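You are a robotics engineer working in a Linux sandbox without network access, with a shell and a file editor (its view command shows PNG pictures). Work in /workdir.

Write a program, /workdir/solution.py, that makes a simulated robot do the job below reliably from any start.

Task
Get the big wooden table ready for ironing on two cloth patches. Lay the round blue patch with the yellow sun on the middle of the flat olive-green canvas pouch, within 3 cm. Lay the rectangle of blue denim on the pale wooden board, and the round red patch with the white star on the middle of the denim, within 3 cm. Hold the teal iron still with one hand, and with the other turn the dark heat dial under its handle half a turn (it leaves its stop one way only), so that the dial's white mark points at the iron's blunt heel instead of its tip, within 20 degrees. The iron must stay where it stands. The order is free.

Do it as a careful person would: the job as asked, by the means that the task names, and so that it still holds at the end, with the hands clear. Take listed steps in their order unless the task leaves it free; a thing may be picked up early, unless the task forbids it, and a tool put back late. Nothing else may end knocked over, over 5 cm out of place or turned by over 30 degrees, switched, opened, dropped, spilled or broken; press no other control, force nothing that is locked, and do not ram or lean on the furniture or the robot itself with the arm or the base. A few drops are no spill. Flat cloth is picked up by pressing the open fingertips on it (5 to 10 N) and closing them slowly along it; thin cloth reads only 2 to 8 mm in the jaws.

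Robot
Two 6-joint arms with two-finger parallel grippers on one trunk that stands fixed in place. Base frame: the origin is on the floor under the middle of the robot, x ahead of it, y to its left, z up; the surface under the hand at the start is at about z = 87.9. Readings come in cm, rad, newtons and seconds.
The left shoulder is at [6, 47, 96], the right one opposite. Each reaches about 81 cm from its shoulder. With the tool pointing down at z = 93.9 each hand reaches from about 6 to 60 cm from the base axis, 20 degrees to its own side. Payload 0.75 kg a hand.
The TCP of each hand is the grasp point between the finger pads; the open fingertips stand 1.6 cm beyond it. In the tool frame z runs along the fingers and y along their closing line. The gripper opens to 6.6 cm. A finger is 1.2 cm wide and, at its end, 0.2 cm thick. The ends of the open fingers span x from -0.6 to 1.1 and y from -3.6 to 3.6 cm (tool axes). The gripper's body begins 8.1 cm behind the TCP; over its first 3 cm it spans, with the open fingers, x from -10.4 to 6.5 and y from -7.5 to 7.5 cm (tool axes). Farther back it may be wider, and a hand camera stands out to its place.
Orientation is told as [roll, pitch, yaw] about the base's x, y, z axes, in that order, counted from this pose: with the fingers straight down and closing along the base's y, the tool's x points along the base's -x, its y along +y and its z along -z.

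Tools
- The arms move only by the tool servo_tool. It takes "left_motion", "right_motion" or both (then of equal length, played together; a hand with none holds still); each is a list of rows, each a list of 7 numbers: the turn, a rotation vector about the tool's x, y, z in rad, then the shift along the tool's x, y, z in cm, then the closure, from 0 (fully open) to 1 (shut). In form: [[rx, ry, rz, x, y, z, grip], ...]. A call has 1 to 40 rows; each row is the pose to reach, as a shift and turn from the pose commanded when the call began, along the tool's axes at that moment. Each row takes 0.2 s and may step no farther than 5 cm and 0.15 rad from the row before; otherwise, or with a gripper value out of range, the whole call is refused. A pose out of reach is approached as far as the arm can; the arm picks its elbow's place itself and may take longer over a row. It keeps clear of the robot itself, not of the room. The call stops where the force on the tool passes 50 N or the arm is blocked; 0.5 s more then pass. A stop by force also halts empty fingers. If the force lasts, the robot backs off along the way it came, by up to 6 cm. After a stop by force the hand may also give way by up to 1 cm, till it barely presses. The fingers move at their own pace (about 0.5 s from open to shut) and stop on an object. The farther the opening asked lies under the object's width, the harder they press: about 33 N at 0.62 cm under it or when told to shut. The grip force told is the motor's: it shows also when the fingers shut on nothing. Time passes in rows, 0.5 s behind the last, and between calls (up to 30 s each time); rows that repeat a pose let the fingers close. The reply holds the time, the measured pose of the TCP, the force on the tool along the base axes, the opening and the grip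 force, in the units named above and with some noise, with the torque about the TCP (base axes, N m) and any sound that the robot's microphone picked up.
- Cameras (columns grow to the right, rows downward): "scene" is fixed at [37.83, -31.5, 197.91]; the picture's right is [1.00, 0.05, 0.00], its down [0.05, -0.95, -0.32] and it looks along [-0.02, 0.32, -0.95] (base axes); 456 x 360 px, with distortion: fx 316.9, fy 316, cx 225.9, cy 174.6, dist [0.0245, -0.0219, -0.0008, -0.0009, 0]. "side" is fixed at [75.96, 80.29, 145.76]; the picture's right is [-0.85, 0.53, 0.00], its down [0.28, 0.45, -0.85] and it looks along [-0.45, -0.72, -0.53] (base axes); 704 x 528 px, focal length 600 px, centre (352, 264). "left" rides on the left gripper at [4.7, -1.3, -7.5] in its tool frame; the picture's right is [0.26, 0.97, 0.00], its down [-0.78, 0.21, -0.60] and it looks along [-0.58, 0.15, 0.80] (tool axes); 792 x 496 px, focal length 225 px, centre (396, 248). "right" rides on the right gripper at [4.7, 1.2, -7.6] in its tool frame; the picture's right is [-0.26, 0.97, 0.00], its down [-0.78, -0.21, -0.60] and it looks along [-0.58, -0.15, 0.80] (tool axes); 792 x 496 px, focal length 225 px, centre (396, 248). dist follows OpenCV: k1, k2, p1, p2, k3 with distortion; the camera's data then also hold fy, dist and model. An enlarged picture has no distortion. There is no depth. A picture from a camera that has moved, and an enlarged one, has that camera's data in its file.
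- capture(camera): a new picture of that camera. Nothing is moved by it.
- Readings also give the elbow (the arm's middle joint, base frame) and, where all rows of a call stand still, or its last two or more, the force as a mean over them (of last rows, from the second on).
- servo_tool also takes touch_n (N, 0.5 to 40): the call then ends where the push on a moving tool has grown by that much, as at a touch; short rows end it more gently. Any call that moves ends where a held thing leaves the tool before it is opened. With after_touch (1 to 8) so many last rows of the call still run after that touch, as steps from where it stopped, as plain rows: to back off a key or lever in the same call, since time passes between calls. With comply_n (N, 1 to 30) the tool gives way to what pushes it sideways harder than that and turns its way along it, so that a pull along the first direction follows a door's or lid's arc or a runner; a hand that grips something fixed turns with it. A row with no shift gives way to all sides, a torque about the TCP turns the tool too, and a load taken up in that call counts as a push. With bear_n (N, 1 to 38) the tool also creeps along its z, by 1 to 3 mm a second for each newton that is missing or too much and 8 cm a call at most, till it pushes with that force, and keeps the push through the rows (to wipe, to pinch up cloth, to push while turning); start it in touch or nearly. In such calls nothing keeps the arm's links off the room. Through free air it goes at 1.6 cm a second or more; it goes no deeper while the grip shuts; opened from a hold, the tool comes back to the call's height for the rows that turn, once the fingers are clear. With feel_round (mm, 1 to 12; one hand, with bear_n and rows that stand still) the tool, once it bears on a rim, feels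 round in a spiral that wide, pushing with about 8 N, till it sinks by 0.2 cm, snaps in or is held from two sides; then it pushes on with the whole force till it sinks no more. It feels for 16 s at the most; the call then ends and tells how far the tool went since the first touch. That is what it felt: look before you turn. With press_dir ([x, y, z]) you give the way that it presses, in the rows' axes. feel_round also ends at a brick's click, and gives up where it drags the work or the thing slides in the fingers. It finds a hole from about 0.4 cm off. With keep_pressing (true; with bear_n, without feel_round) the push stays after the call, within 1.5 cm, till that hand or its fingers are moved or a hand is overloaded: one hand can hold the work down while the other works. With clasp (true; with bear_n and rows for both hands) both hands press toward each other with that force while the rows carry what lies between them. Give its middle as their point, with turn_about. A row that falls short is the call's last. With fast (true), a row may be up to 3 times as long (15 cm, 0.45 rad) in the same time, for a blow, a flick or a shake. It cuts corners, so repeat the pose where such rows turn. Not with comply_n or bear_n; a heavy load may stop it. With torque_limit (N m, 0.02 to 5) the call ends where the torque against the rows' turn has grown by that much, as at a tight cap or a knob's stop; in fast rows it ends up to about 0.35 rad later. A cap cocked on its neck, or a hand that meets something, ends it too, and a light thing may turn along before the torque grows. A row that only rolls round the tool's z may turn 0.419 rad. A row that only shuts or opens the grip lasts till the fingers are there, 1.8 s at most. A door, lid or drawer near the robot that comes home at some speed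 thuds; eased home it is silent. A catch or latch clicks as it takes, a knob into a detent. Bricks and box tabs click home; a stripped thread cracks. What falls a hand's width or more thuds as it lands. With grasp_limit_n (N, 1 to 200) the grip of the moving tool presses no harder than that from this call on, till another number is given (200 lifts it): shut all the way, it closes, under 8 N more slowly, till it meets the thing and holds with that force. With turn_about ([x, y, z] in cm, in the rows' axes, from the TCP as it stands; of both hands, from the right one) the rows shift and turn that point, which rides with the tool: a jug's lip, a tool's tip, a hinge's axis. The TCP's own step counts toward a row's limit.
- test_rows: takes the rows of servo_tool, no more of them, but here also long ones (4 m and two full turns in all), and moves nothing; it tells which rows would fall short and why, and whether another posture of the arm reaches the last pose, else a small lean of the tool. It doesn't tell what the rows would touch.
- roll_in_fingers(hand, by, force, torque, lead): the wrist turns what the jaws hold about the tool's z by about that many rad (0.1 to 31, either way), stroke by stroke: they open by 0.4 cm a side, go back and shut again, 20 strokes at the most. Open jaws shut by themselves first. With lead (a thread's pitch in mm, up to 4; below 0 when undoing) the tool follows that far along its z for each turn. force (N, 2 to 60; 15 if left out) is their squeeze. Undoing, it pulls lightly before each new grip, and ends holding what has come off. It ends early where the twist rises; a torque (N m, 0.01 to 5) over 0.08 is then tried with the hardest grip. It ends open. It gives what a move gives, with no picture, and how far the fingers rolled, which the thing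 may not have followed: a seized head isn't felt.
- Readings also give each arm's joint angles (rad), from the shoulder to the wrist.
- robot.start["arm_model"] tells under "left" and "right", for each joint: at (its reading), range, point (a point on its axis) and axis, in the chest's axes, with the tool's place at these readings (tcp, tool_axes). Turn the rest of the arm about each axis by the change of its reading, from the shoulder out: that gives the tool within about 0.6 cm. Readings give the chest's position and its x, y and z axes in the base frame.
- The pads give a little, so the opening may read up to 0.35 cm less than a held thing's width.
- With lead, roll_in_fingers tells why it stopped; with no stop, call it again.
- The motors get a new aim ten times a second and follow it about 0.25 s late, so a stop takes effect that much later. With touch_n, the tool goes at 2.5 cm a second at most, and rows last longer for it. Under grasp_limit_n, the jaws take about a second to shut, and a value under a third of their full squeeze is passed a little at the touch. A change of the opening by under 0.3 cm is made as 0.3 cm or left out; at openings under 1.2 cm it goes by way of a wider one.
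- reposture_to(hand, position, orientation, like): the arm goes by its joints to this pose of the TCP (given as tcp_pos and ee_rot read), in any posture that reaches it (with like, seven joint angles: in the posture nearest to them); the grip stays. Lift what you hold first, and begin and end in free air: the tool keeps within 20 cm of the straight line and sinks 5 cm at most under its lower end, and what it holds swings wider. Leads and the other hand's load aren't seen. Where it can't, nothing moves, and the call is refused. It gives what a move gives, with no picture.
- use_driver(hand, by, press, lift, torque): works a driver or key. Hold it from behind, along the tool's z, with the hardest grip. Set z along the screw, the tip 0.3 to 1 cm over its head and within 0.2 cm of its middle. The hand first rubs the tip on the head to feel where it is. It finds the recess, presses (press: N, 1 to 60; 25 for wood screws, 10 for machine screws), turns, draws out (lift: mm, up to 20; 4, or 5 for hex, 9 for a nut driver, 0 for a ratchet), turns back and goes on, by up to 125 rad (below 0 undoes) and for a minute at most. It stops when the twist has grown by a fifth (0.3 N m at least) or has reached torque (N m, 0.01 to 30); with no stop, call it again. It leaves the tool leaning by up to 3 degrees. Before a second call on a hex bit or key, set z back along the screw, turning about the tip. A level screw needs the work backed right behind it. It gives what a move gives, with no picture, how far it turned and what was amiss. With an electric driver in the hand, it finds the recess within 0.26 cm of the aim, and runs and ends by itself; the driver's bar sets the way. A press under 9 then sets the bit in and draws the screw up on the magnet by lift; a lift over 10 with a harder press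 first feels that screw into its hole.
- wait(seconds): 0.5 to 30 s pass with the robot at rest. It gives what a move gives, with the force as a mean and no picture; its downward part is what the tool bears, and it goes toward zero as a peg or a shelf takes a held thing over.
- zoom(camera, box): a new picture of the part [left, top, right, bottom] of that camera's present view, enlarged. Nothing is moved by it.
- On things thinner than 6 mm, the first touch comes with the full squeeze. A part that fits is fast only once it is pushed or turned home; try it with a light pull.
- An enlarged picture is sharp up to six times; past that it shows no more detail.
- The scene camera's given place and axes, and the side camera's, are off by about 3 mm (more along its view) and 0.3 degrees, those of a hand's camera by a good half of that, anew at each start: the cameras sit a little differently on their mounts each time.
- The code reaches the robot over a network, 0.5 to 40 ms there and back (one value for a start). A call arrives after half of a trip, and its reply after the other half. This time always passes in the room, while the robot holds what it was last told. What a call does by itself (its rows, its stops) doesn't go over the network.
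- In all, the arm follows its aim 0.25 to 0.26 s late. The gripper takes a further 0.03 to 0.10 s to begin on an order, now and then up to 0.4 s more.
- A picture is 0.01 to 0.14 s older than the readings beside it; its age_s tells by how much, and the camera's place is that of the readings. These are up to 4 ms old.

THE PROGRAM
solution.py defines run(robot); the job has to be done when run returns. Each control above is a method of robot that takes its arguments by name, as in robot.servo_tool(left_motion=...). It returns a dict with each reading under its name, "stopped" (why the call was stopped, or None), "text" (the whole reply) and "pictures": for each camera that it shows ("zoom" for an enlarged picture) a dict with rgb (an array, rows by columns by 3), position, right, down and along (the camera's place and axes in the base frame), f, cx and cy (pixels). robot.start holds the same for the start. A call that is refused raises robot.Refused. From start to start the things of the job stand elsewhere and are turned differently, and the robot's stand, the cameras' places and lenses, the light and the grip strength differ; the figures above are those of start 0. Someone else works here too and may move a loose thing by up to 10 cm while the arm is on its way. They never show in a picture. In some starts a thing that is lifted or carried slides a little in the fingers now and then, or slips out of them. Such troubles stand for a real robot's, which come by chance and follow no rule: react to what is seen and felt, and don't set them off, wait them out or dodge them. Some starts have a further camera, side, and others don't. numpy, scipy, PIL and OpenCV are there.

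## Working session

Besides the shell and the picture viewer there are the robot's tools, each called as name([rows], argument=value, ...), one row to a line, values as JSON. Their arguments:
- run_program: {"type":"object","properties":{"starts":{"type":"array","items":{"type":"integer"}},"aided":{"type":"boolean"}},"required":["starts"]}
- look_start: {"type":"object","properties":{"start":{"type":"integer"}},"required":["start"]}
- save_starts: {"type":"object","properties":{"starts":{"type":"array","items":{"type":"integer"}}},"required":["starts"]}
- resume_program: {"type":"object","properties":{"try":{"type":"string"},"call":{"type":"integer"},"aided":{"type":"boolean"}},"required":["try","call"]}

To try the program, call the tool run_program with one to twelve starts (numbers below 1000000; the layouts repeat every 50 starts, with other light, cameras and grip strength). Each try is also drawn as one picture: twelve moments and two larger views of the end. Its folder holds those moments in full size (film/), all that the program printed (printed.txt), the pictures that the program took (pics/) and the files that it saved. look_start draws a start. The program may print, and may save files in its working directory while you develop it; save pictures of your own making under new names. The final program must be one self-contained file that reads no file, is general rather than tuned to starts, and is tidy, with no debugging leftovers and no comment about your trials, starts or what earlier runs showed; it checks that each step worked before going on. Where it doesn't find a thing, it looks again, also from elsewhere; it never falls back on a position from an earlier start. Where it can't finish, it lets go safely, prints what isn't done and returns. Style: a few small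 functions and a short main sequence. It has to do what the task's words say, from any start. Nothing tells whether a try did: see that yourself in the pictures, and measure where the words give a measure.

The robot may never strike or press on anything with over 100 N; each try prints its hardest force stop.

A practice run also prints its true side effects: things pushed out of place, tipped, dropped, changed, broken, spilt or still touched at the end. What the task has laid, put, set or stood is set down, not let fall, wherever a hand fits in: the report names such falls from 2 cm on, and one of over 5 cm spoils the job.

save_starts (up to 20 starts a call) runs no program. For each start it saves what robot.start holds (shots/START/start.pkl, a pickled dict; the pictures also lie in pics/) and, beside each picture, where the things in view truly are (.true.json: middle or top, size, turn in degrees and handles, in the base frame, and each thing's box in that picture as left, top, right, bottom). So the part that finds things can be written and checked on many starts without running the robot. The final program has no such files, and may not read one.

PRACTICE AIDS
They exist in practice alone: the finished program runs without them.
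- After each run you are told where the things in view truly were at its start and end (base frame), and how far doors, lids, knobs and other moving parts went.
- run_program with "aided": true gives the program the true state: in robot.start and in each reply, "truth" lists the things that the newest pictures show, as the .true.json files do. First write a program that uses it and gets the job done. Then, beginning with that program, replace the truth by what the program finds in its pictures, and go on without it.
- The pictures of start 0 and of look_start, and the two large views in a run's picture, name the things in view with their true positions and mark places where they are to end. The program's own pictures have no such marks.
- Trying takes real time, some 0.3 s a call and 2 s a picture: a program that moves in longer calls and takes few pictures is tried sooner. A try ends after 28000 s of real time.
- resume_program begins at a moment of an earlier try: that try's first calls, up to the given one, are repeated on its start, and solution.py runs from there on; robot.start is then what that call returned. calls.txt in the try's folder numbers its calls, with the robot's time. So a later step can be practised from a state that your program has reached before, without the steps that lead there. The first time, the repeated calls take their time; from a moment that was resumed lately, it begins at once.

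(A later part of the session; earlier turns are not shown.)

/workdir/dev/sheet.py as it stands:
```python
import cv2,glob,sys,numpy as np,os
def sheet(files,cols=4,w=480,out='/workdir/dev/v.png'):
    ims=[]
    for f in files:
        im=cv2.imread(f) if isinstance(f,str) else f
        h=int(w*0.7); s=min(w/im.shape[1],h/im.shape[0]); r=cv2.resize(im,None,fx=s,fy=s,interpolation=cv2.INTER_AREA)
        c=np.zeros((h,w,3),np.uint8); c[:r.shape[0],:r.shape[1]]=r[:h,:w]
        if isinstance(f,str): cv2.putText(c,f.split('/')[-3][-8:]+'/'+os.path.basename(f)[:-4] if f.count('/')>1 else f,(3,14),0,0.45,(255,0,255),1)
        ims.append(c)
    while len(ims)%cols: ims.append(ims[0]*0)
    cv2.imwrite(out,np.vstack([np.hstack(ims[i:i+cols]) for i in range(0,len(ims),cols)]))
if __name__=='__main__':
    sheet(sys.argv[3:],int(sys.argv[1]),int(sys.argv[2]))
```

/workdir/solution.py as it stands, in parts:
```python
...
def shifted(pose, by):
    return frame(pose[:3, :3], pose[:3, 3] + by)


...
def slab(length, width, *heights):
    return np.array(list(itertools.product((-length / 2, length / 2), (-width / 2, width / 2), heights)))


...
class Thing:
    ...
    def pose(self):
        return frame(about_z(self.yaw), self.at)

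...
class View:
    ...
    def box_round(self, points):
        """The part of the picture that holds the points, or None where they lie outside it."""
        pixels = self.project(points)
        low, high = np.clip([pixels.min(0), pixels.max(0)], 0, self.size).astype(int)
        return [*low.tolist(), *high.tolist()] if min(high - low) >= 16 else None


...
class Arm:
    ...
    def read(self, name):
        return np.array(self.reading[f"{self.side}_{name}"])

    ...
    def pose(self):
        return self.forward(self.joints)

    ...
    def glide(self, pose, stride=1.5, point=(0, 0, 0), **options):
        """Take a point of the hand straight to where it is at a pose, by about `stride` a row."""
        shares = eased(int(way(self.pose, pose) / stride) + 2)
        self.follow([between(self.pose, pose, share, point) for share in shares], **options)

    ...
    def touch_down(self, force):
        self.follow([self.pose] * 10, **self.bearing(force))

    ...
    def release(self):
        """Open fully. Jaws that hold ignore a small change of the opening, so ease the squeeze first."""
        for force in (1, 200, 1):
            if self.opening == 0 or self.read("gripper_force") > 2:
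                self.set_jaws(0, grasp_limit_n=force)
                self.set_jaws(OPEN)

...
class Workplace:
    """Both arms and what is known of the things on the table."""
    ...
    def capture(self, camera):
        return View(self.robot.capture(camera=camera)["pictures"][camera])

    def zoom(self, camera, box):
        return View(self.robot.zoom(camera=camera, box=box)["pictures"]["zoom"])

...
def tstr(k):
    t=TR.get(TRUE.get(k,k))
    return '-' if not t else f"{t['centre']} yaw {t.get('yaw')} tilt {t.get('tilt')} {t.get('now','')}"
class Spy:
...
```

run_program(starts=[1,2,9,16,27,29], aided=true)

```text
start 1: the program ran to its end; ended at 462 s after 250 calls; force stops 0; side effects: none; picture: runs/045_start1/film.png
truly, at the start (base frame, cm): iron-on patch middle [38.5, 37.0, 88.7], turned 4.0 degrees; stiff canvas pouch middle [55.0, 40.5, 89.5], turned 42.0 degrees; stiffened denim cuff middle [32.6, -41.9, 88.7], turned 114.0 degrees; sanded sign board middle [50.7, -30.7, 89.5], turned 81.0 degrees; sew-on patch middle [34.9, -8.7, 88.7], turned -23.0 degrees; iron middle [48.3, 6.0, 96.1], turned -15.0 degrees; iron heat dial middle [49.7, 5.7, 96.4], turned to 0.0 degrees (shut 0.0, open 270.0); yarn core middle [66.9, -47.0, 91.0], turned -93.0 degrees; yarn core middle [66.5, -53.0, 91.0], turned -93.0 degrees
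truly, at the end (base frame, cm): iron-on patch middle [55.3, 40.6, 90.7], turned 29.0 degrees; stiff canvas pouch middle [54.9, 40.5, 89.5], turned 42.0 degrees; stiffened denim cuff middle [49.5, -32.6, 90.7], turned 132.0 degrees; sanded sign board middle [50.7, -30.7, 89.5], turned 81.0 degrees; sew-on patch middle [49.5, -32.6, 91.0], turned -78.0 degrees; iron middle [48.3, 5.9, 96.1], turned -16.0 degrees; iron heat dial middle [49.7, 5.5, 96.4], turned to 180.0 degrees (shut 0.0, open 270.0)
truly, parts that move: iron heat dial turns from 0 (shut) to 270 (open) degrees: 0 at the start, 0 to 181.2 on the way, 180 at the end; foil press ram slides from 0 (shut) to 61 (open) mm: -0 at the start, -0 to -0 on the way, -0 at the end; bobbin winder start button slides from 0 (shut) to 4 (open) mm: -0 at the start, -0 to -0 on the way, -0 at the end; bobbin winder power switch turns from 0 (shut) to 90 (open) degrees: 0 at the start, 0 to 0 on the way, 0 at the end
The table is ready for ironing.

start 2: the program ran to its end; ended at 468 s after 254 calls; force stops 0; side effects: none; picture: runs/045_start2/film.png
truly, at the start (base frame, cm): iron-on patch middle [41.6, 31.9, 88.1], turned -103.0 degrees; stiff canvas pouch middle [55.0, 37.0, 89.0], turned 83.0 degrees; stiffened denim cuff middle [41.0, -28.5, 88.1], turned -21.0 degrees; sanded sign board middle [54.2, -22.7, 89.0], turned -90.0 degrees; sew-on patch middle [36.0, -6.6, 88.1], turned -68.0 degrees; iron middle [43.4, 16.9, 95.5], turned 177.0 degrees; iron heat dial middle [41.9, 16.9, 95.9], turned to 0.0 degrees (shut 0.0, open 270.0)
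truly, at the end (base frame, cm): iron-on patch middle [55.4, 37.2, 90.1], turned -90.0 degrees; stiff canvas pouch middle [55.0, 37.0, 89.0], turned 83.0 degrees; stiffened denim cuff middle [53.5, -23.6, 90.1], turned 0.0 degrees; sanded sign board middle [54.2, -22.7, 89.0], turned -90.0 degrees; sew-on patch middle [51.4, -23.0, 90.4], turned -121.0 degrees; iron middle [43.5, 17.1, 95.5], turned 178.0 degrees; iron heat dial middle [42.1, 17.2, 95.9], turned to 180.2 degrees (shut 0.0, open 270.0)
truly, parts that move: iron heat dial turns from 0 (shut) to 270 (open) degrees: 0 at the start, 0 to 180.6 on the way, 180.2 at the end; yarn winder crank turns from 0 (shut) to 360 (open) degrees: 0 at the start, 0 to 0 on the way, 0 at the end; yarn winder spindle turns from 0 (shut) to 360 (open) degrees: 0 at the start, 0 to 0 on the way, 0 at the end
The table is ready for ironing.

start 9: the program ran to its end; ended at 893 s after 580 calls; force stops 0; side effects: none; picture: runs/045_start9/film.png
truly, at the start (base frame, cm): iron-on patch middle [36.8, 36.1, 87.8], turned -38.0 degrees; stiff canvas pouch middle [53.4, 33.3, 88.7], turned 91.0 degrees; stiffened denim cuff middle [39.8, -38.4, 87.8], turned 134.0 degrees; sanded sign board middle [55.5, -25.3, 88.7], turned -90.0 degrees; sew-on patch middle [32.3, -6.2, 87.8], turned -176.0 degrees; iron middle [46.8, 6.9, 95.2], turned 75.0 degrees; iron heat dial middle [47.2, 8.3, 95.6], turned to 0.0 degrees (shut 0.0, open 270.0)
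truly, at the end (base frame, cm): iron-on patch middle [54.1, 33.2, 89.8], turned -29.0 degrees; stiff canvas pouch middle [53.4, 33.3, 88.7], turned 91.0 degrees; stiffened denim cuff middle [54.1, -26.7, 89.8], turned 139.0 degrees; sanded sign board middle [55.5, -25.3, 88.7], turned -90.0 degrees; sew-on patch middle [53.3, -26.2, 90.1], turned 155.0 degrees; iron middle [47.2, 6.6, 95.2], turned 71.0 degrees; iron heat dial middle [47.7, 8.0, 95.6], turned to 180.0 degrees (shut 0.0, open 270.0)
truly, parts that move: iron heat dial turns from 0 (shut) to 270 (open) degrees: 0 at the start, 0 to 182.4 on the way, 180 at the end; yarn winder crank turns from 0 (shut) to 360 (open) degrees: 0 at the start, 0 to 0 on the way, 0 at the end; yarn winder spindle turns from 0 (shut) to 360 (open) degrees: 0 at the start, 0 to 0 on the way, 0 at the end; bobbin winder power switch turns from 0 (shut) to 90 (open) degrees: 0 at the start, 0 to 0 on the way, 0 at the end
Setback: the blue patch is nowhere to be seen.
Setback: the denim is not where it was.
Setback: the blue patch is nowhere to be seen.
Setback: the blue patch is nowhere to be seen.
Setback: the blue patch is nowhere to be seen.
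Setback: the blue patch is nowhere to be seen.
Setback: there is no room or reach to take the blue patch.
Setback: the blue patch is nowhere to be seen.
Not done: blue patch.

start 16: the program ran to its end; ended at 490 s after 257 calls; force stops 0; side effects: none; picture: runs/045_start16/film.png
truly, at the start (base frame, cm): iron-on patch middle [36.3, 37.1, 89.1], turned -103.0 degrees; stiff canvas pouch middle [58.9, 36.6, 89.9], turned 90.0 degrees; stiffened denim cuff middle [38.6, -25.9, 89.1], turned -133.0 degrees; sanded sign board middle [58.5, -24.3, 89.9], turned -90.0 degrees; sew-on patch middle [44.5, -15.4, 89.1], turned -90.0 degrees; iron middle [44.3, -1.1, 96.5], turned -165.0 degrees; iron heat dial middle [42.8, -1.6, 96.8], turned to 0.0 degrees (shut 0.0, open 270.0)
truly, at the end (base frame, cm): iron-on patch middle [59.4, 36.5, 91.1], turned -174.0 degrees; stiff canvas pouch middle [58.9, 36.6, 89.9], turned 90.0 degrees; stiffened denim cuff middle [57.5, -24.0, 91.1], turned -126.0 degrees; sanded sign board middle [58.5, -24.3, 89.9], turned -90.0 degrees; sew-on patch middle [57.2, -23.8, 91.4], turned -93.0 degrees; iron middle [44.4, -0.9, 96.5], turned -163.0 degrees; iron heat dial middle [43.0, -1.4, 96.8], turned to 180.0 degrees (shut 0.0, open 270.0)
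truly, parts that move: iron heat dial turns from 0 (shut) to 270 (open) degrees: 0 at the start, 0 to 180 on the way, 180 at the end; yarn winder crank turns from 0 (shut) to 360 (open) degrees: 0 at the start, 0 to 0 on the way, 0 at the end
The table is ready for ironing.

start 27: the program ran to its end; ended at 1269 s after 521 calls; force stops 1, the hardest at 57 N; side effects: none; picture: runs/045_start27/film.png
truly, at the start (base frame, cm): iron-on patch middle [29.9, 29.0, 88.1], turned 58.0 degrees; stiff canvas pouch middle [45.0, 38.3, 89.0], turned 110.0 degrees; stiffened denim cuff middle [39.8, -39.6, 88.1], turned -89.0 degrees; sanded sign board middle [54.6, -40.0, 89.0], turned -84.0 degrees; sew-on patch middle [49.5, -20.0, 88.1], turned -88.0 degrees; iron middle [43.3, 4.1, 95.5], turned 33.0 degrees; iron heat dial middle [44.5, 5.0, 95.9], turned to 0.0 degrees (shut 0.0, open 270.0); leather label middle [55.4, 47.8, 88.1], turned -83.0 degrees; leather label middle [54.4, 56.2, 88.1], turned -84.0 degrees; leather label middle [56.4, 39.4, 88.1], turned -82.0 degrees; leather label middle [61.9, 48.5, 88.1], turned -84.0 degrees; leather label middle [60.9, 57.0, 88.1], turned -81.0 degrees
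truly, at the end (base frame, cm): iron-on patch middle [44.9, 38.1, 90.1], turned 62.0 degrees; stiff canvas pouch middle [45.0, 38.2, 89.0], turned 110.0 degrees; stiffened denim cuff middle [54.5, -40.2, 90.1], turned -73.0 degrees; sanded sign board middle [54.6, -40.0, 89.0], turned -84.0 degrees; sew-on patch middle [54.4, -40.3, 90.4], turned -171.0 degrees; iron middle [45.2, 4.9, 95.5], turned 26.0 degrees; iron heat dial middle [46.6, 5.5, 95.9], turned to 90.0 degrees (shut 0.0, open 270.0); badge blank with artwork middle [52.0, 78.2, 88.7], turned -83.0 degrees; leather label middle [54.4, 56.2, 88.1], turned -84.0 degrees; badge blank with artwork middle [51.3, 85.0, 88.7], turned -83.0 degrees; leather label middle [55.4, 47.8, 88.1], turned -83.0 degrees
truly, parts that move: iron heat dial turns from 0 (shut) to 270 (open) degrees: 0 at the start, 0 to 122.7 on the way, 90 at the end; yarn winder crank turns from 0 (shut) to 360 (open) degrees: 0 at the start, 0 to 0 on the way, 0 at the end
Setback: the left arm was stopped: stopped in row 15 (left hand): the held thing left the tool; the commanded pose is now the measured one.
Setback: the iron is not where it was.
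Setback: the iron is not where it was.
Setback: the iron is not where it was.
Setback: the iron is not where it was.
Setback: the iron is not where it was.
Setback: the iron is not where it was.
Setback: the iron is not where it was.
Setback: the blue patch is not where it was.
Setback: the blue patch is not where it was.
Setback: the left arm was stopped: stopped in row 2 (left hand): the force on the tool passed its limit at 57 N (the readings are from after the stop); the commanded pose is now the measured one.
Setback: the red patch is not where it was.
Not done: dial.

start 29: the program ran to its end; ended at 504 s after 288 calls; force stops 0; side effects: none; picture: runs/045_start29/film.png
truly, at the start (base frame, cm): iron-on patch middle [35.0, 39.2, 87.9], turned -59.0 degrees; stiff canvas pouch middle [53.6, 35.5, 88.8], turned -96.0 degrees; stiffened denim cuff middle [37.2, -27.1, 87.9], turned 149.0 degrees; sanded sign board middle [58.3, -23.5, 88.8], turned -87.0 degrees; sew-on patch middle [49.2, -5.3, 87.9], turned 31.0 degrees; iron middle [46.3, 13.0, 95.4], turned 19.0 degrees; iron heat dial middle [47.7, 13.5, 95.7], turned to 0.0 degrees (shut 0.0, open 270.0)
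truly, at the end (base frame, cm): iron-on patch middle [54.2, 35.7, 89.9], turned -62.0 degrees; stiff canvas pouch middle [53.5, 35.6, 88.8], turned -96.0 degrees; stiffened denim cuff middle [57.2, -23.2, 89.9], turned 164.0 degrees; sanded sign board middle [58.3, -23.5, 88.8], turned -87.0 degrees; sew-on patch middle [55.5, -22.6, 90.2], turned -10.0 degrees; iron middle [46.2, 13.1, 95.4], turned 18.0 degrees; iron heat dial middle [47.6, 13.6, 95.7], turned to 180.0 degrees (shut 0.0, open 270.0)
truly, parts that move: iron heat dial turns from 0 (shut) to 270 (open) degrees: 0 at the start, 0 to 200.2 on the way, 180 at the end; yarn winder crank turns from 0 (shut) to 360 (open) degrees: 0 at the start, 0 to 0 on the way, 0 at the end; yarn winder spindle turns from 0 (shut) to 360 (open) degrees: 0 at the start, 0 to 0 on the way, 0 at the end; bobbin winder start button slides from 0 (shut) to 4 (open) mm: -0 at the start, -0 to -0 on the way, -0 at the end; bobbin winder power switch turns from 0 (shut) to 90 (open) degrees: 0 at the start, 0 to 0 on the way, 0 at the end
The table is ready for ironing.
```

```bash
cd /workdir && dev/sm 045 | grep -v "nowhere" | cut -c1-110 | awk '!/start27/ && !f {print} /start27/{f=1} /start29/{f=0;print}' | uniq -f1 | head -40; dev/lg 045_start27 | awk '/SETBACK/{c++} c<2' | grep -e MARK -e "look " -e SETB -e " 1 \[" | cut -c1-125 | head -60
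```

```text
== 045_start1
4 denim 21.3 blue 16.9 red 33.3 dial 0 False
126 denim 21.3 blue 16.9 red 33.4 dial 180 True
158 denim 21.3 blue 0.4 red 33.3 dial 180 True
200 denim 2.2 blue 0.4 red 28.0 dial 180 True
243 denim 2.3 blue 0.4 red 0.0 dial 180 True
== 045_start16
4 denim 20.0 blue 22.7 red 12.0 dial 0 False
119 denim 20.0 blue 22.7 red 12.1 dial 180 True
149 denim 20.0 blue 0.6 red 12.1 dial 180 True
193 denim 1.0 blue 0.6 red 15.7 dial 180 True
226 SETBACK the denim is not where it was
250 denim 1.0 blue 0.6 red 0.4 dial 180 True
== 045_start2
4 denim 14.4 blue 14.3 red 22.6 dial 0 False
129 denim 14.4 blue 14.3 red 22.6 dial 180 True
156 denim 14.4 blue 0.5 red 22.6 dial 180 True
203 denim 0.9 blue 0.4 red 24.3 dial 180 True
247 denim 1.1 blue 0.4 red 2.3 dial 180 True
== 045_start29
4 denim 21.3 blue 18.8 red 24.8 dial 0 False
153 denim 21.3 blue 18.8 red 24.8 dial 180 True
181 denim 21.3 blue 0.7 red 24.8 dial 180 True
230 denim 1.2 blue 0.7 red 19.5 dial 180 True
281 denim 1.2 blue 0.7 red 1.8 dial 180 True
== 045_start9
4 denim 20.5 blue 16.9 red 33.0 dial 0 False
120 denim 20.5 blue 16.9 red 33.0 dial 186 True
179 denim 20.5 blue inf red 33.0 dial 186 True
198 denim 20.5 blue 0.9 red 33.0 dial 186 True
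210 SETBACK the denim is not where it was
249 denim 23.9 blue inf red 22.1 dial 186 True
304 denim 23.9 blue 0.9 red 22.1 dial 186 True
368 denim 2.0 blue 0.8 red 29.8 dial 186 True
441 denim 2.0 blue inf red 0.9 dial 186 True
508 denim 2.0 blue 47.3 red 0.9 dial 186 True
508 SETBACK there is no room or reach to take the blue
544 denim 2.0 blue inf red 0.9 dial 186 True
 look 7 [ 0.8 -0.7 -0. ] [ 2.4 3.2 -1.3] iron m0.88 s0.95 at [43.4 4. ] 33 d0.2 true [43.3,4.1,95.5] yaw 33.0 |tab 1.0 0.8 |p
 look 8 [ 0.2 -0.1 -0. ] [0. 0.2 0.3] iron m0.86 s0.83 at [43.5 3.8] 33 d0.2 true [43.3,4.1,95.5] yaw 33.0 |tab 0.9 0.8 |pou 
 look 9 [-0. -0. -0.] [-0. -0. 0.2] iron m0.83 s0.78 at [43.5 3.8] 33 d0.1 true [43.3,4.1,95.5] yaw 33.0 |tab 0.8 0.8 |pou 0.
25 55.8 r play 1 [ 0. -0. 0. 1.] [37.32,0.56,97.49] gap 3.5 18.9 
26 56.7 l play 1 [-0. 0. 0. 0.2] [21.97,64.03,115.84] gap 5.29 0.0 
 look 10 [-0.1 -0.4 0.1] [ 1. -3.2 -0.9] iron m0.71 s0.77 at [43.3 3.9] 33 d0.3 true [43.1,4.1,95.5] yaw 32.0 |tab 0.7 0.3 |b
 look 11 [-0.1 0.1 0. ] [ 0.2 -0. 0. ] iron m0.75 s0.82 at [43.2 4. ] 33 d0.1 true [43.1,4.1,95.5] yaw 32.0 |tab 0.4 0.6 |boa
 look 12 [1.1 0.3 0.1] [ 0.5 -0.1 4.1] iron m0.71 s0.71 at [45.1 4.4] 37 d1.9 true [43.1,4.1,95.5] yaw 32.0 |tab 0.4 0.6 |boa
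 look 13 [-0.3 -0.3 -0. ] [-0.3 -0.5 0.6] iron m0.77 s0.48 at [44.7 3.9] 37 d0.6 true [43.1,4.1,95.5] yaw 32.0 |tab 0.1 0.6 |
 MARK 14 -4 exp 0 true 0.0
 look 15 [ 0.4 -0.2 0.3] [-0.5 -1.8 2.7] iron m0.69 s0.64 at [45. 3.9] 38 d0.3 true [43.1,4.1,95.5] yaw 32.0 |tab 0.4 0.5 |bo
 MARK 16 0 exp -4 true 0.0
42 89.7 l play 1 [-0. 0. 0. 1.] [43.64,6.44,96.41] gap 4.03 19.8 
SETBACK the left arm was stopped: stopped in row 15 (left hand): the held thing left the tool; the commanded pose is now the 
45 98.0 r play 1 [-0. 0. 0. 1.] [37.53,0.49,97.02] gap 3.44 1.9 
46 98.9 r play 1 [ 0. 0. -0. 0.] [37.46,0.42,96.63] gap 6.61 0.0 
48 102.1 l play 1 [ 0. 0. -0. 1.] [43.51,7.63,96.19] gap 0.0 25.4 
49 103.3 l play 1 [ 0. 0. -0. 0.] [43.21,7.36,96.38] gap 6.55 0.0 
 look 23 [-0.1 0.1 0.5] [ 1.4 -0.7 -0.2] iron m0.77 s0.93 at [45.9 2.8] 26 d0.1 true [45.6,3.0,95.5] yaw 26.0 |tab 0.9 0.4 |p
 look 24 [-0. 0.1 0. ] [ 0. 0.2 -0.1] iron m0.78 s0.93 at [45.9 2.8] 26 d0.1 true [45.6,3.0,95.5] yaw 26.0 |tab 1.0 0.4 |pou 
 look 25 [-0.1 0.1 -0.1] [-0. -0. 0.1] iron m0.71 s0.91 at [45.8 2.8] 26 d0.0 true [45.6,3.0,95.5] yaw 26.0 |tab 0.9 0.4 |pou
70 175.1 r play 1 [-0. 0. 0. 1.] [47.85,4.36,101.35] gap 2.94 19.8 
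71 176.4 l play 1 [-0. -0. 0. 0.2] [19.07,64.65,114.33] gap 5.26 0.0 
 look 26 [-1.5 1.6 -0. ] [ 1.6 2.9 -4.7] iron m0.30 s0.84 at [45.8 0.1] 31 d2.8 true [45.5,3.1,95.5] yaw 26.0 |tab 0.9 0.6 |b
 look 27 [ 0.5 -0.9 -1.7] [ 2.9 3.3 -2. ] iron m0.73 s0.74 at [45.7 3.3] 27 d0.4 true [45.5,3.1,95.5] yaw 26.0 |tab 0.9 0.6 |
 look 28 [0.6 0.3 0. ] [ 0.8 0.5 -1. ] iron m0.67 s0.82 at [46.2 3.6] 26 d0.6 true [45.5,3.2,95.5] yaw 26.0 |tab 0.4 0.6 |boa
 look 29 [0.5 0. 0. ] [ 0.4 -0.1 2.9] iron m0.67 s0.71 at [47.4 3.7] 29 d1.2 true [45.5,3.2,95.5] yaw 26.0 |tab 0.5 0.5 |boa 
 look 30 [ 0.1 0.1 -0.1] [-0.3 -0. 0.5] iron m0.69 s0.51 at [47.6 3.7] 29 d0.2 true [45.5,3.2,95.5] yaw 26.0 |tab 0.0 0.5 |bo
 MARK 31 2 exp 22 true 0.0
 look 32 [ 0.1 0. -0.1] [ 0.3 -0. 0.9] iron m0.71 s0.59 at [47.6 3.7] 30 d0.1 true [45.5,3.2,95.5] yaw 26.0 |tab 0.3 0.5 |boa
 MARK 33 0 exp 2 true 0.0
89 210.9 l play 1 [ 0. -0. -0. 1.] [46.34,4.86,96.38] gap 4.03 20.0 
91 216.1 l play 1 [-0. -0. 0. 0.2] [46.47,5.23,96.42] gap 5.32 0.0 
 look 34 [-0. -0.2 -0. ] [0.3 0.5 0. ] iron m0.64 s0.32 at [47.7 3.8] 29 d0.1 true [45.3,3.4,95.5] yaw 26.0 |tab 0.0 0.3 |boa
 MARK 35 34 exp 32 true 32.9
 look 36 [0.2 0.1 0.1] [-0.1 -0.4 1.2] iron m0.71 s0.61 at [47.6 3.8] 30 d0.1 true [45.3,3.4,95.5] yaw 26.0 |tab 0.3 0.5 |boa
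 MARK 37 32 exp 34 true 32.9
102 230.3 l play 1 [0. 0. 0. 1.] [46.01,5.23,96.37] gap 4.06 18.9 
104 235.5 l play 1 [ 0. 0. -0. 0.2] [46.35,5.62,96.42] gap 5.24 0.0 
 look 38 [-0.1 -0. -0.3] [ 0.9 1.7 -0.2] iron m0.68 s0.35 at [47.7 3.8] 30 d0.0 true [45.1,3.5,95.5] yaw 26.0 |tab 0.0 0.4 |b
 MARK 39 66 exp 65 true 64.0
 look 40 [0.2 0.2 0.2] [ 0.7 -0.6 1.1] iron m0.74 s0.54 at [47.6 4.3] 31 d0.4 true [45.2,3.5,95.5] yaw 26.0 |tab 0.4 0.5 |boa
 MARK 41 62 exp 66 true 64.0
113 247.5 l play 1 [ 0. 0. -0. 1.] [45.78,5.46,96.36] gap 4.09 19.9 
115 252.8 l play 1 [-0. -0. 0. 0.2] [46.02,6.0,96.46] gap 5.29 0.1 
 look 42 [-0.1 0.1 -0.5] [ 0.1 1.8 -0.1] iron m0.71 s0.34 at [47.8 4.2] 31 d0.2 true [44.9,3.7,95.5] yaw 25.0 |tab 0.0 0.5 |b
 MARK 43 92 exp 94 true 89.9
 look 44 [ 0.3 -0.2 0.5] [-0.4 -1.4 1.4] iron m0.74 s0.56 at [47.9 4.5] 33 d0.3 true [44.9,3.7,95.5] yaw 25.0 |tab 0.2 0.5 |b
 MARK 45 86 exp 92 true 89.9
125 265.9 l play 1 [ 0. 0. -0. 1.] [45.56,5.65,96.37] gap 4.06 19.0 
127 271.1 l play 1 [ 0. 0. -0. 0.2] [45.57,6.32,96.45] gap 5.35 0.1 
 look 46 [0.4 0.6 3. ] [-3.6 0.3 -0.6] iron m0.38 s0.66 at [49.2 3.1] 32 d1.9 true [44.5,4.1,95.5] yaw 26.0 |tab 0.2 0.5 |boa
 look 47 [-0.5 0.3 -0.1] [-1.2 -1. 1.1] iron m0.44 s0.65 at [49.7 3.5] 33 d2.1 true [44.5,4.1,95.5] yaw 26.0 |tab 0.3 0.6 |bo
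 MARK 48 None exp 119 true 122.3
 look 49 [-0.7 0.8 -0.2] [-0.5 -0.7 -1.2] iron m0.27 s0.79 at [49.8 2.1] 34 d1.4 true [44.5,4.1,95.5] yaw 26.0 |tab 0.1 0.5 |
 look 50 [-0.3 0.5 -0. ] [ 0.2 -0.4 -0.5] iron m0.27 s0.79 at [49.6 2.6] 33 d0.8 true [44.5,4.1,95.5] yaw 26.0 |tab 0.1 0.5 |
```

```bash
cd /workdir && python3 dev/sheet.py 3 640 runs/045_start27/fit0{11,12,13,15,42,47}.jpg; dev/lg 045_start27 | awk '/SETBACK/{c++} c>=2 && c<5' | grep -e "look " -e SETB  | cut -c1-115 | head -30
```

```text
SETBACK the iron is not where it was
 look 58 [ 0.1 -0.2 -0. ] [ 0. -0.3 -0.1] iron m0.81 s0.93 at [45.5 3.6] 26 d0.1 true [45.2,3.8,95.5] yaw 25.0 |tab
 look 59 [ 0.1 -0.1 0.1] [0.1 0.1 0.2] iron m0.80 s0.94 at [45.5 3.4] 25 d0.1 true [45.2,3.8,95.5] yaw 25.0 |tab 0.
 look 60 [-0.2 0.3 -0.1] [0. 0.1 0. ] iron m0.76 s0.89 at [45.4 3.6] 25 d0.2 true [45.2,3.8,95.5] yaw 25.0 |tab 0.8
 look 61 [-0.5 0.1 -0.9] [ 3.1 2.4 -4.9] iron m0.19 s0.90 at [44.8 3.1] 25 d0.8 true [45.2,3.8,95.5] yaw 25.0 |tab 
 look 62 [-0.3 -0.1 -0.5] [-0. -0.1 -1.2] iron m0.21 s0.90 at [44.4 4.3] 22 d1.2 true [45.2,3.8,95.5] yaw 25.0 |tab
SETBACK the iron is not where it was
 look 69 [ 0.1 -0.2 0.1] [-0.1 -0.1 -0.2] iron m0.88 s0.92 at [45.6 3.7] 26 d0.1 true [45.3,3.9,95.5] yaw 26.0 |tab
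 look 70 [0. 0. 0.] [-0. -0. 0.1] iron m0.79 s0.93 at [45.6 3.6] 26 d0.1 true [45.3,3.9,95.5] yaw 26.0 |tab 1.0 0.4
 look 71 [-0. 0.1 -0. ] [-0.1 0.1 -0.1] iron m0.72 s0.93 at [45.6 3.8] 26 d0.1 true [45.3,3.9,95.5] yaw 26.0 |tab 0
 look 72 [-0.6 0.4 -0.3] [ 2.6 1.4 -4.7] iron m0.19 s0.92 at [46.8 2.1] 26 d2.1 true [45.3,4.0,95.5] yaw 26.0 |tab 
 look 73 [-0.1 -0.4 0.2] [ 0.8 -0.5 -0.6] iron m0.19 s0.92 at [46.7 1.9] 23 d2.1 true [45.3,4.0,95.5] yaw 26.0 |tab
SETBACK the iron is not where it was
 look 80 [ 0. -0.1 -0.1] [-0. -0.1 0.2] iron m0.81 s0.94 at [45.7 3.8] 26 d0.1 true [45.3,4.1,95.5] yaw 26.0 |tab 0
 look 81 [ 0.1 -0.1 0. ] [0.1 0.2 0.1] iron m0.79 s0.93 at [45.7 3.8] 26 d0.1 true [45.3,4.1,95.5] yaw 26.0 |tab 1.
 look 82 [-0.1 0.2 -0. ] [-0. -0. -0.2] iron m0.71 s0.93 at [45.6 3.9] 26 d0.1 true [45.3,4.1,95.5] yaw 26.0 |tab 0
 look 83 [-0.5 0.3 -1.8] [ 1.2 3.2 -3.9] iron m0.22 s0.90 at [44.4 3.7] 32 d1.2 true [45.3,4.1,95.5] yaw 26.0 |tab 
 look 84 [0.6 0.4 0.1] [ 0.2 0.4 -0.9] iron m0.22 s0.91 at [44.6 4.2] 31 d1.1 true [45.3,4.1,95.5] yaw 26.0 |tab 1.
```

View /workdir/dev/v.png

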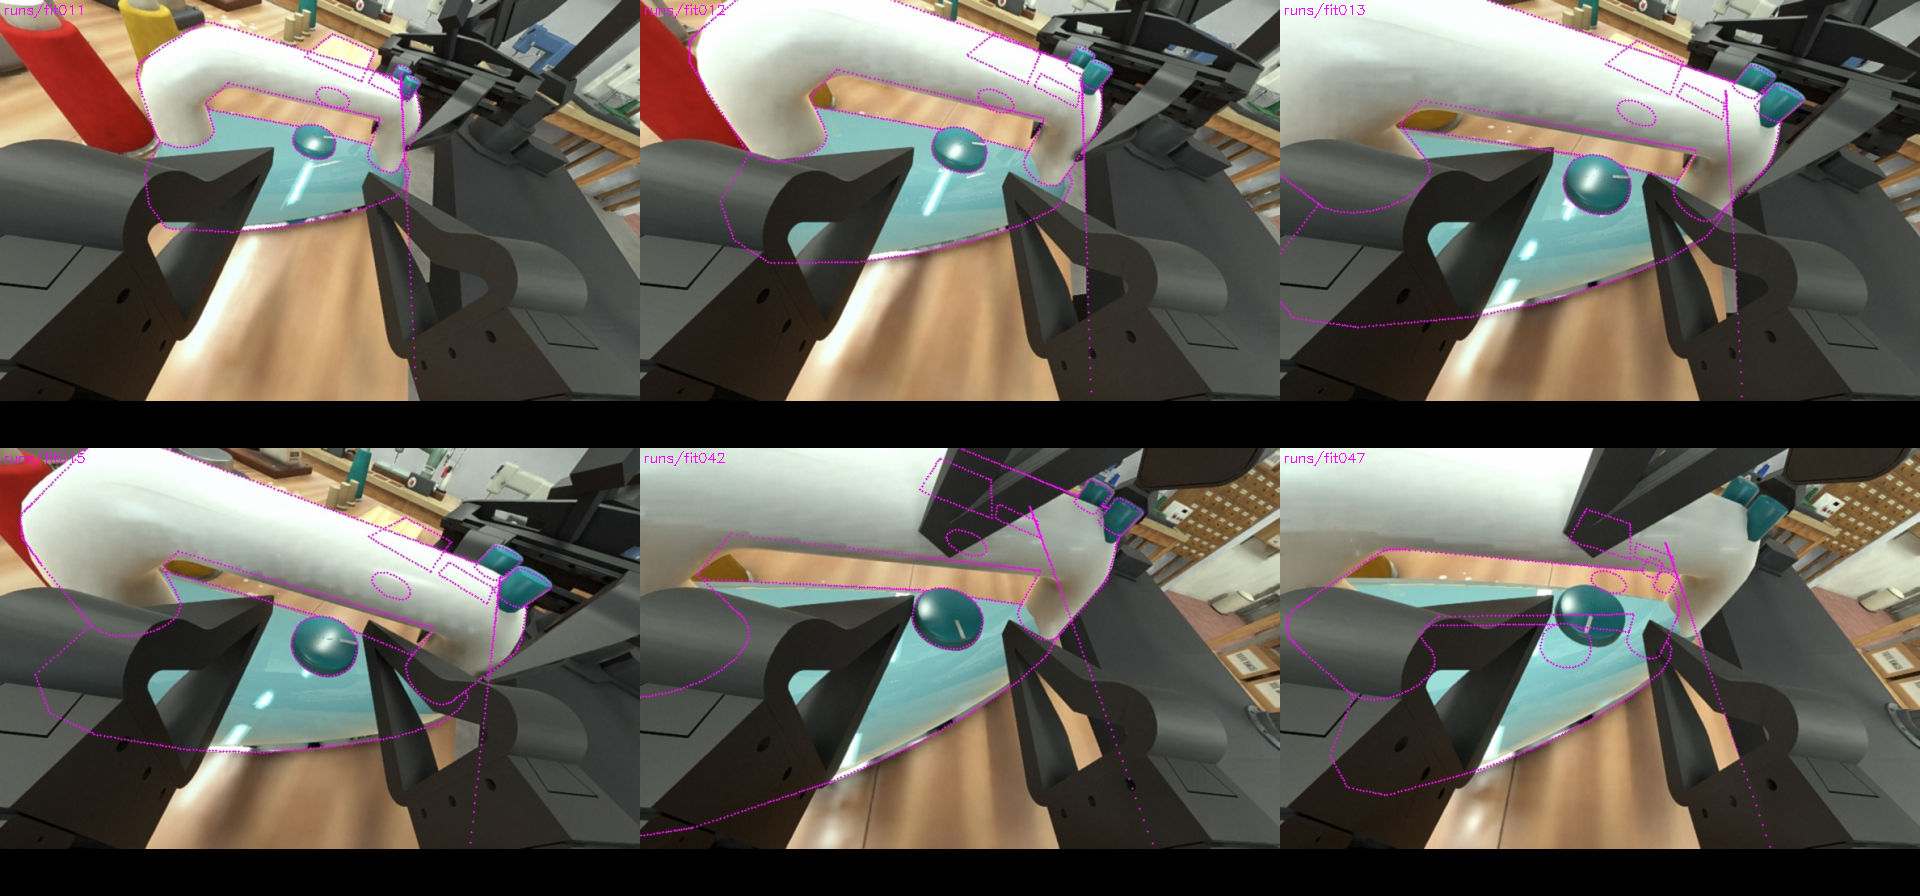

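```bash
cd /workdir && grep -A1 -E "^(39|4[0-9]|5[01]) " runs/045_start27/log.txt | grep -v -e look -e "^--" | sed -e 's/  */ /g' | cut -c1-170; python3 dev/sheet.py 3 640 $(ls runs/045_start27/film/* | head -3); ls runs/045_start27/film | head -4; dev/lg 045_start29 | grep MARK | tr '\n' ';'
```

```text
40 85.8 l play<follow<glide 3 [-1. 0.8 -0.4 0.2] [43.33, 6.2, 96.63] F [11.1, -11.1, -5.9] gap 5.29 0.1 
 err [-0.1 -0. -0.1] [ -3 0 3 -12 -1 21]
41 88.3 l play<follow<touch_down 10 [-1.6 -0.1 0.6 0.2] [43.31, 6.14, 96.38] F [3.0, -3.2, 7.7] gap 5.29 0.0 
42 89.7 l play<follow<set_jaws 1 [-0. 0. 0. 1.] [43.64, 6.44, 96.41] F [6.3, -3.4, 6.6] gap 4.03 19.8 
43 94.2 l play<follow<swing 15 [-1. -0.3 -0.6 1. ] [43.48, 7.61, 96.17] F [-1.0, 1.2, 0.0] gap 0.0 25.8 stopped in row 15 (left hand): the held thing left the tool; the c
SETBACK the left arm was stopped: stopped in row 15 (left hand): the held thing left the tool; the commanded pose is now the measured one
44 96.8 r play<follow<touch_down 10 [-1.6 0.2 0.8 1. ] [37.57, 0.38, 97.44] F [-3.9, -6.4, 6.3] gap 3.47 18.7 
45 98.0 r play<follow<set_jaws 1 [-0. 0. 0. 1.] [37.53, 0.49, 97.02] F [-0.3, -0.1, 5.9] gap 3.44 1.9 
46 98.9 r play<follow<set_jaws 1 [ 0. 0. -0. 0.] [37.46, 0.42, 96.63] F [-2.6, -2.9, 4.6] gap 6.61 0.0 
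47 101.4 r play<follow<glide 10 [ 1.2 -0. -7.8 0. ] [36.2, -5.71, 99.48] F [10.1, 13.3, -4.5] gap 6.61 0.1 
 err [0.3 0.1 0.1] [ -1 4 -10 -7 -7 21]
48 102.1 l play<follow<set_jaws 1 [ 0. 0. -0. 1.] [43.51, 7.63, 96.19] F [-0.8, -0.2, -0.4] gap 0.0 25.4 
49 103.3 l play<follow<set_jaws 1 [ 0. 0. -0. 0.] [43.21, 7.36, 96.38] F [-3.9, 1.2, 0.1] gap 6.55 0.0 
50 105.8 l play<follow<glide 10 [ 0.3 1.6 -7.5 0. ] [41.59, 14.02, 98.76] F [14.9, -8.0, -4.5] gap 6.58 0.1 
 err [-0. 0.3 0.3] [ 1 -16 9 0 -12 0]
51 114.7 l play<travel<park 40 [ -4.9 1.5 -37.8 0. ] [36.32, 50.94, 107.67] F [-0.2, -1.4, -9.9] gap 6.58 0.1 
52 120.4 l play<travel<park 26 [ 3.3 17.8 -13.7 0. ] [19.18, 64.64, 114.27] F [1.7, 1.8, -5.2] gap 6.58 0.1 
00_0s.png
01_66s.png
02_102s.png
03_195s.png
 MARK 14 0 exp 0 true 0.0; MARK 16 2 exp 0 true 0.0; MARK 18 32 exp 35 true 32.1; MARK 20 30 exp 32 true 32.1; MARK 22 64 exp 63 true 64.4; MARK 24 64 exp 64 true 64.4; MARK 26 88 exp 96 true 90.2; MARK 28 94 exp 88 true 90.1; MARK 30 120 exp 127 true 122.6; MARK 32 124 exp 120 true 122.6; MARK 34 None exp 156 true 154.8; MARK 36 158 exp 156 true 154.8; MARK 38 160 exp 182 true 179.9; MARK 40 178 exp 160 true 179.9; MARK 42 None exp 198 true 200.2; MARK 44 None exp 198 true 200.2; MARK 46 178 exp 180 true 180.1; MARK 48 180 exp 178 true 180.1;
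```

```bash
cd /workdir && cp solution.py dev/sol045.py && cat > dev/m11.py <<'E'
def run(robot):
    robot=Spy(robot); work=Workplace(robot); L,R=work.arms; V=work.capture('side'); K=[0]
    def shot(s):
        K[0]+=1
        cv2.imwrite(f's{K[0]}.jpg',robot.zoom(camera='side',box=V.box_round(L.read('tcp_pos')+slab(26,26,-8,8)))['pictures']['zoom']['rgb'][...,::-1])
        cv2.imwrite(f'h{K[0]}.jpg',robot.capture(camera='left')['pictures']['left']['rgb'][...,::-1]); print(s,tstr('iron'),tstr('iron heat dial'))
    L.opening=R.opening=0; shot('after swing')
    R.touch_down(2); shot('touch'); R.release(); shot('rel'); R.glide(shifted(R.pose,-7*R.pose[:3,2]),stride=.8); shot('back'); L.release(); shot('Lrel')
E
dev/mk m11
```

```text
1238 solution.py
```

resume_program(try="045_start27", call=43, aided=true)

```text
start 27: the program ran to its end; ended at 104 s after 18 calls; force stops 0; side effects: iron is still touched; picture: runs/046_start27/film.png
truly, at the start (base frame, cm): iron-on patch middle [29.9, 29.0, 88.1], turned 58.0 degrees; stiff canvas pouch middle [45.0, 38.3, 89.0], turned 110.0 degrees; stiffened denim cuff middle [39.8, -39.6, 88.1], turned -89.0 degrees; sanded sign board middle [54.6, -40.0, 89.0], turned -84.0 degrees; sew-on patch middle [49.5, -20.0, 88.1], turned -88.0 degrees; iron middle [43.3, 4.1, 95.5], turned 33.0 degrees; iron heat dial middle [44.5, 5.0, 95.9], turned to 0.0 degrees (shut 0.0, open 270.0); leather label middle [55.4, 47.8, 88.1], turned -83.0 degrees; leather label middle [54.4, 56.2, 88.1], turned -84.0 degrees; leather label middle [56.4, 39.4, 88.1], turned -82.0 degrees; leather label middle [61.9, 48.5, 88.1], turned -84.0 degrees; leather label middle [60.9, 57.0, 88.1], turned -81.0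 degrees
truly, at the end (base frame, cm): iron-on patch middle [29.9, 29.0, 88.1], turned 58.0 degrees; stiff canvas pouch middle [45.0, 38.3, 89.0], turned 110.0 degrees; stiffened denim cuff middle [39.8, -39.6, 88.1], turned -89.0 degrees; sanded sign board middle [54.6, -40.0, 89.0], turned -84.0 degrees; sew-on patch middle [49.5, -20.0, 88.1], turned -88.0 degrees; iron middle [45.4, 2.9, 95.5], turned 26.0 degrees; iron heat dial middle [46.7, 3.5, 95.9], turned to 0.1 degrees (shut 0.0, open 270.0); thread cone middle [64.7, 10.1, 93.7], turned 120.0 degrees; thread cone middle [65.8, 1.2, 93.7], turned 33.0 degrees; wound bobbin middle [62.7, 19.3, 88.9], turned -83.0 degrees; steel bobbin middle [62.3, 22.9, 88.9], turned -83.0 degrees; bobbin dish middle [62.3, 22.9, 88.6], turned -83.0 degrees; steel bobbin middle [61.9, 26.5, 88.9], turned -83.0 degrees; brass tag middle [64.9, -12.8, 88.5], turned -82.0 degrees; brass tag middle [65.5, -18.0, 88.5], turned -80.0 degrees; brass tag middle [69.7, -12.3, 88.5], turned -81.0 degrees
truly, parts that move: iron heat dial turns from 0 (shut) to 270 (open) degrees: 0 at the start, 0 to 0.1 on the way, 0.1 at the end
after swing [43.4, 3.4, 95.5] yaw 29.0 tilt 0  [44.7, 4.2, 95.9] yaw None tilt None 0.0
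touch [43.5, 3.5, 95.5] yaw 29.0 tilt 0  [44.8, 4.2, 95.9] yaw None tilt None 0.0
rel [43.5, 3.5, 95.5] yaw 29.0 tilt 0  [44.8, 4.2, 95.9] yaw None tilt None 0.0
back [43.5, 3.5, 95.5] yaw 29.0 tilt 0  [44.8, 4.2, 95.9] yaw None tilt None 0.0
Lrel [45.4, 2.9, 95.5] yaw 26.0 tilt 0  [46.7, 3.5, 95.9] yaw None tilt None 0.1
```

```bash
cd /workdir && python3 dev/sheet.py 3 600 runs/046_start27/{s1,h1,h5}.jpg
```

```text
(no output)
```

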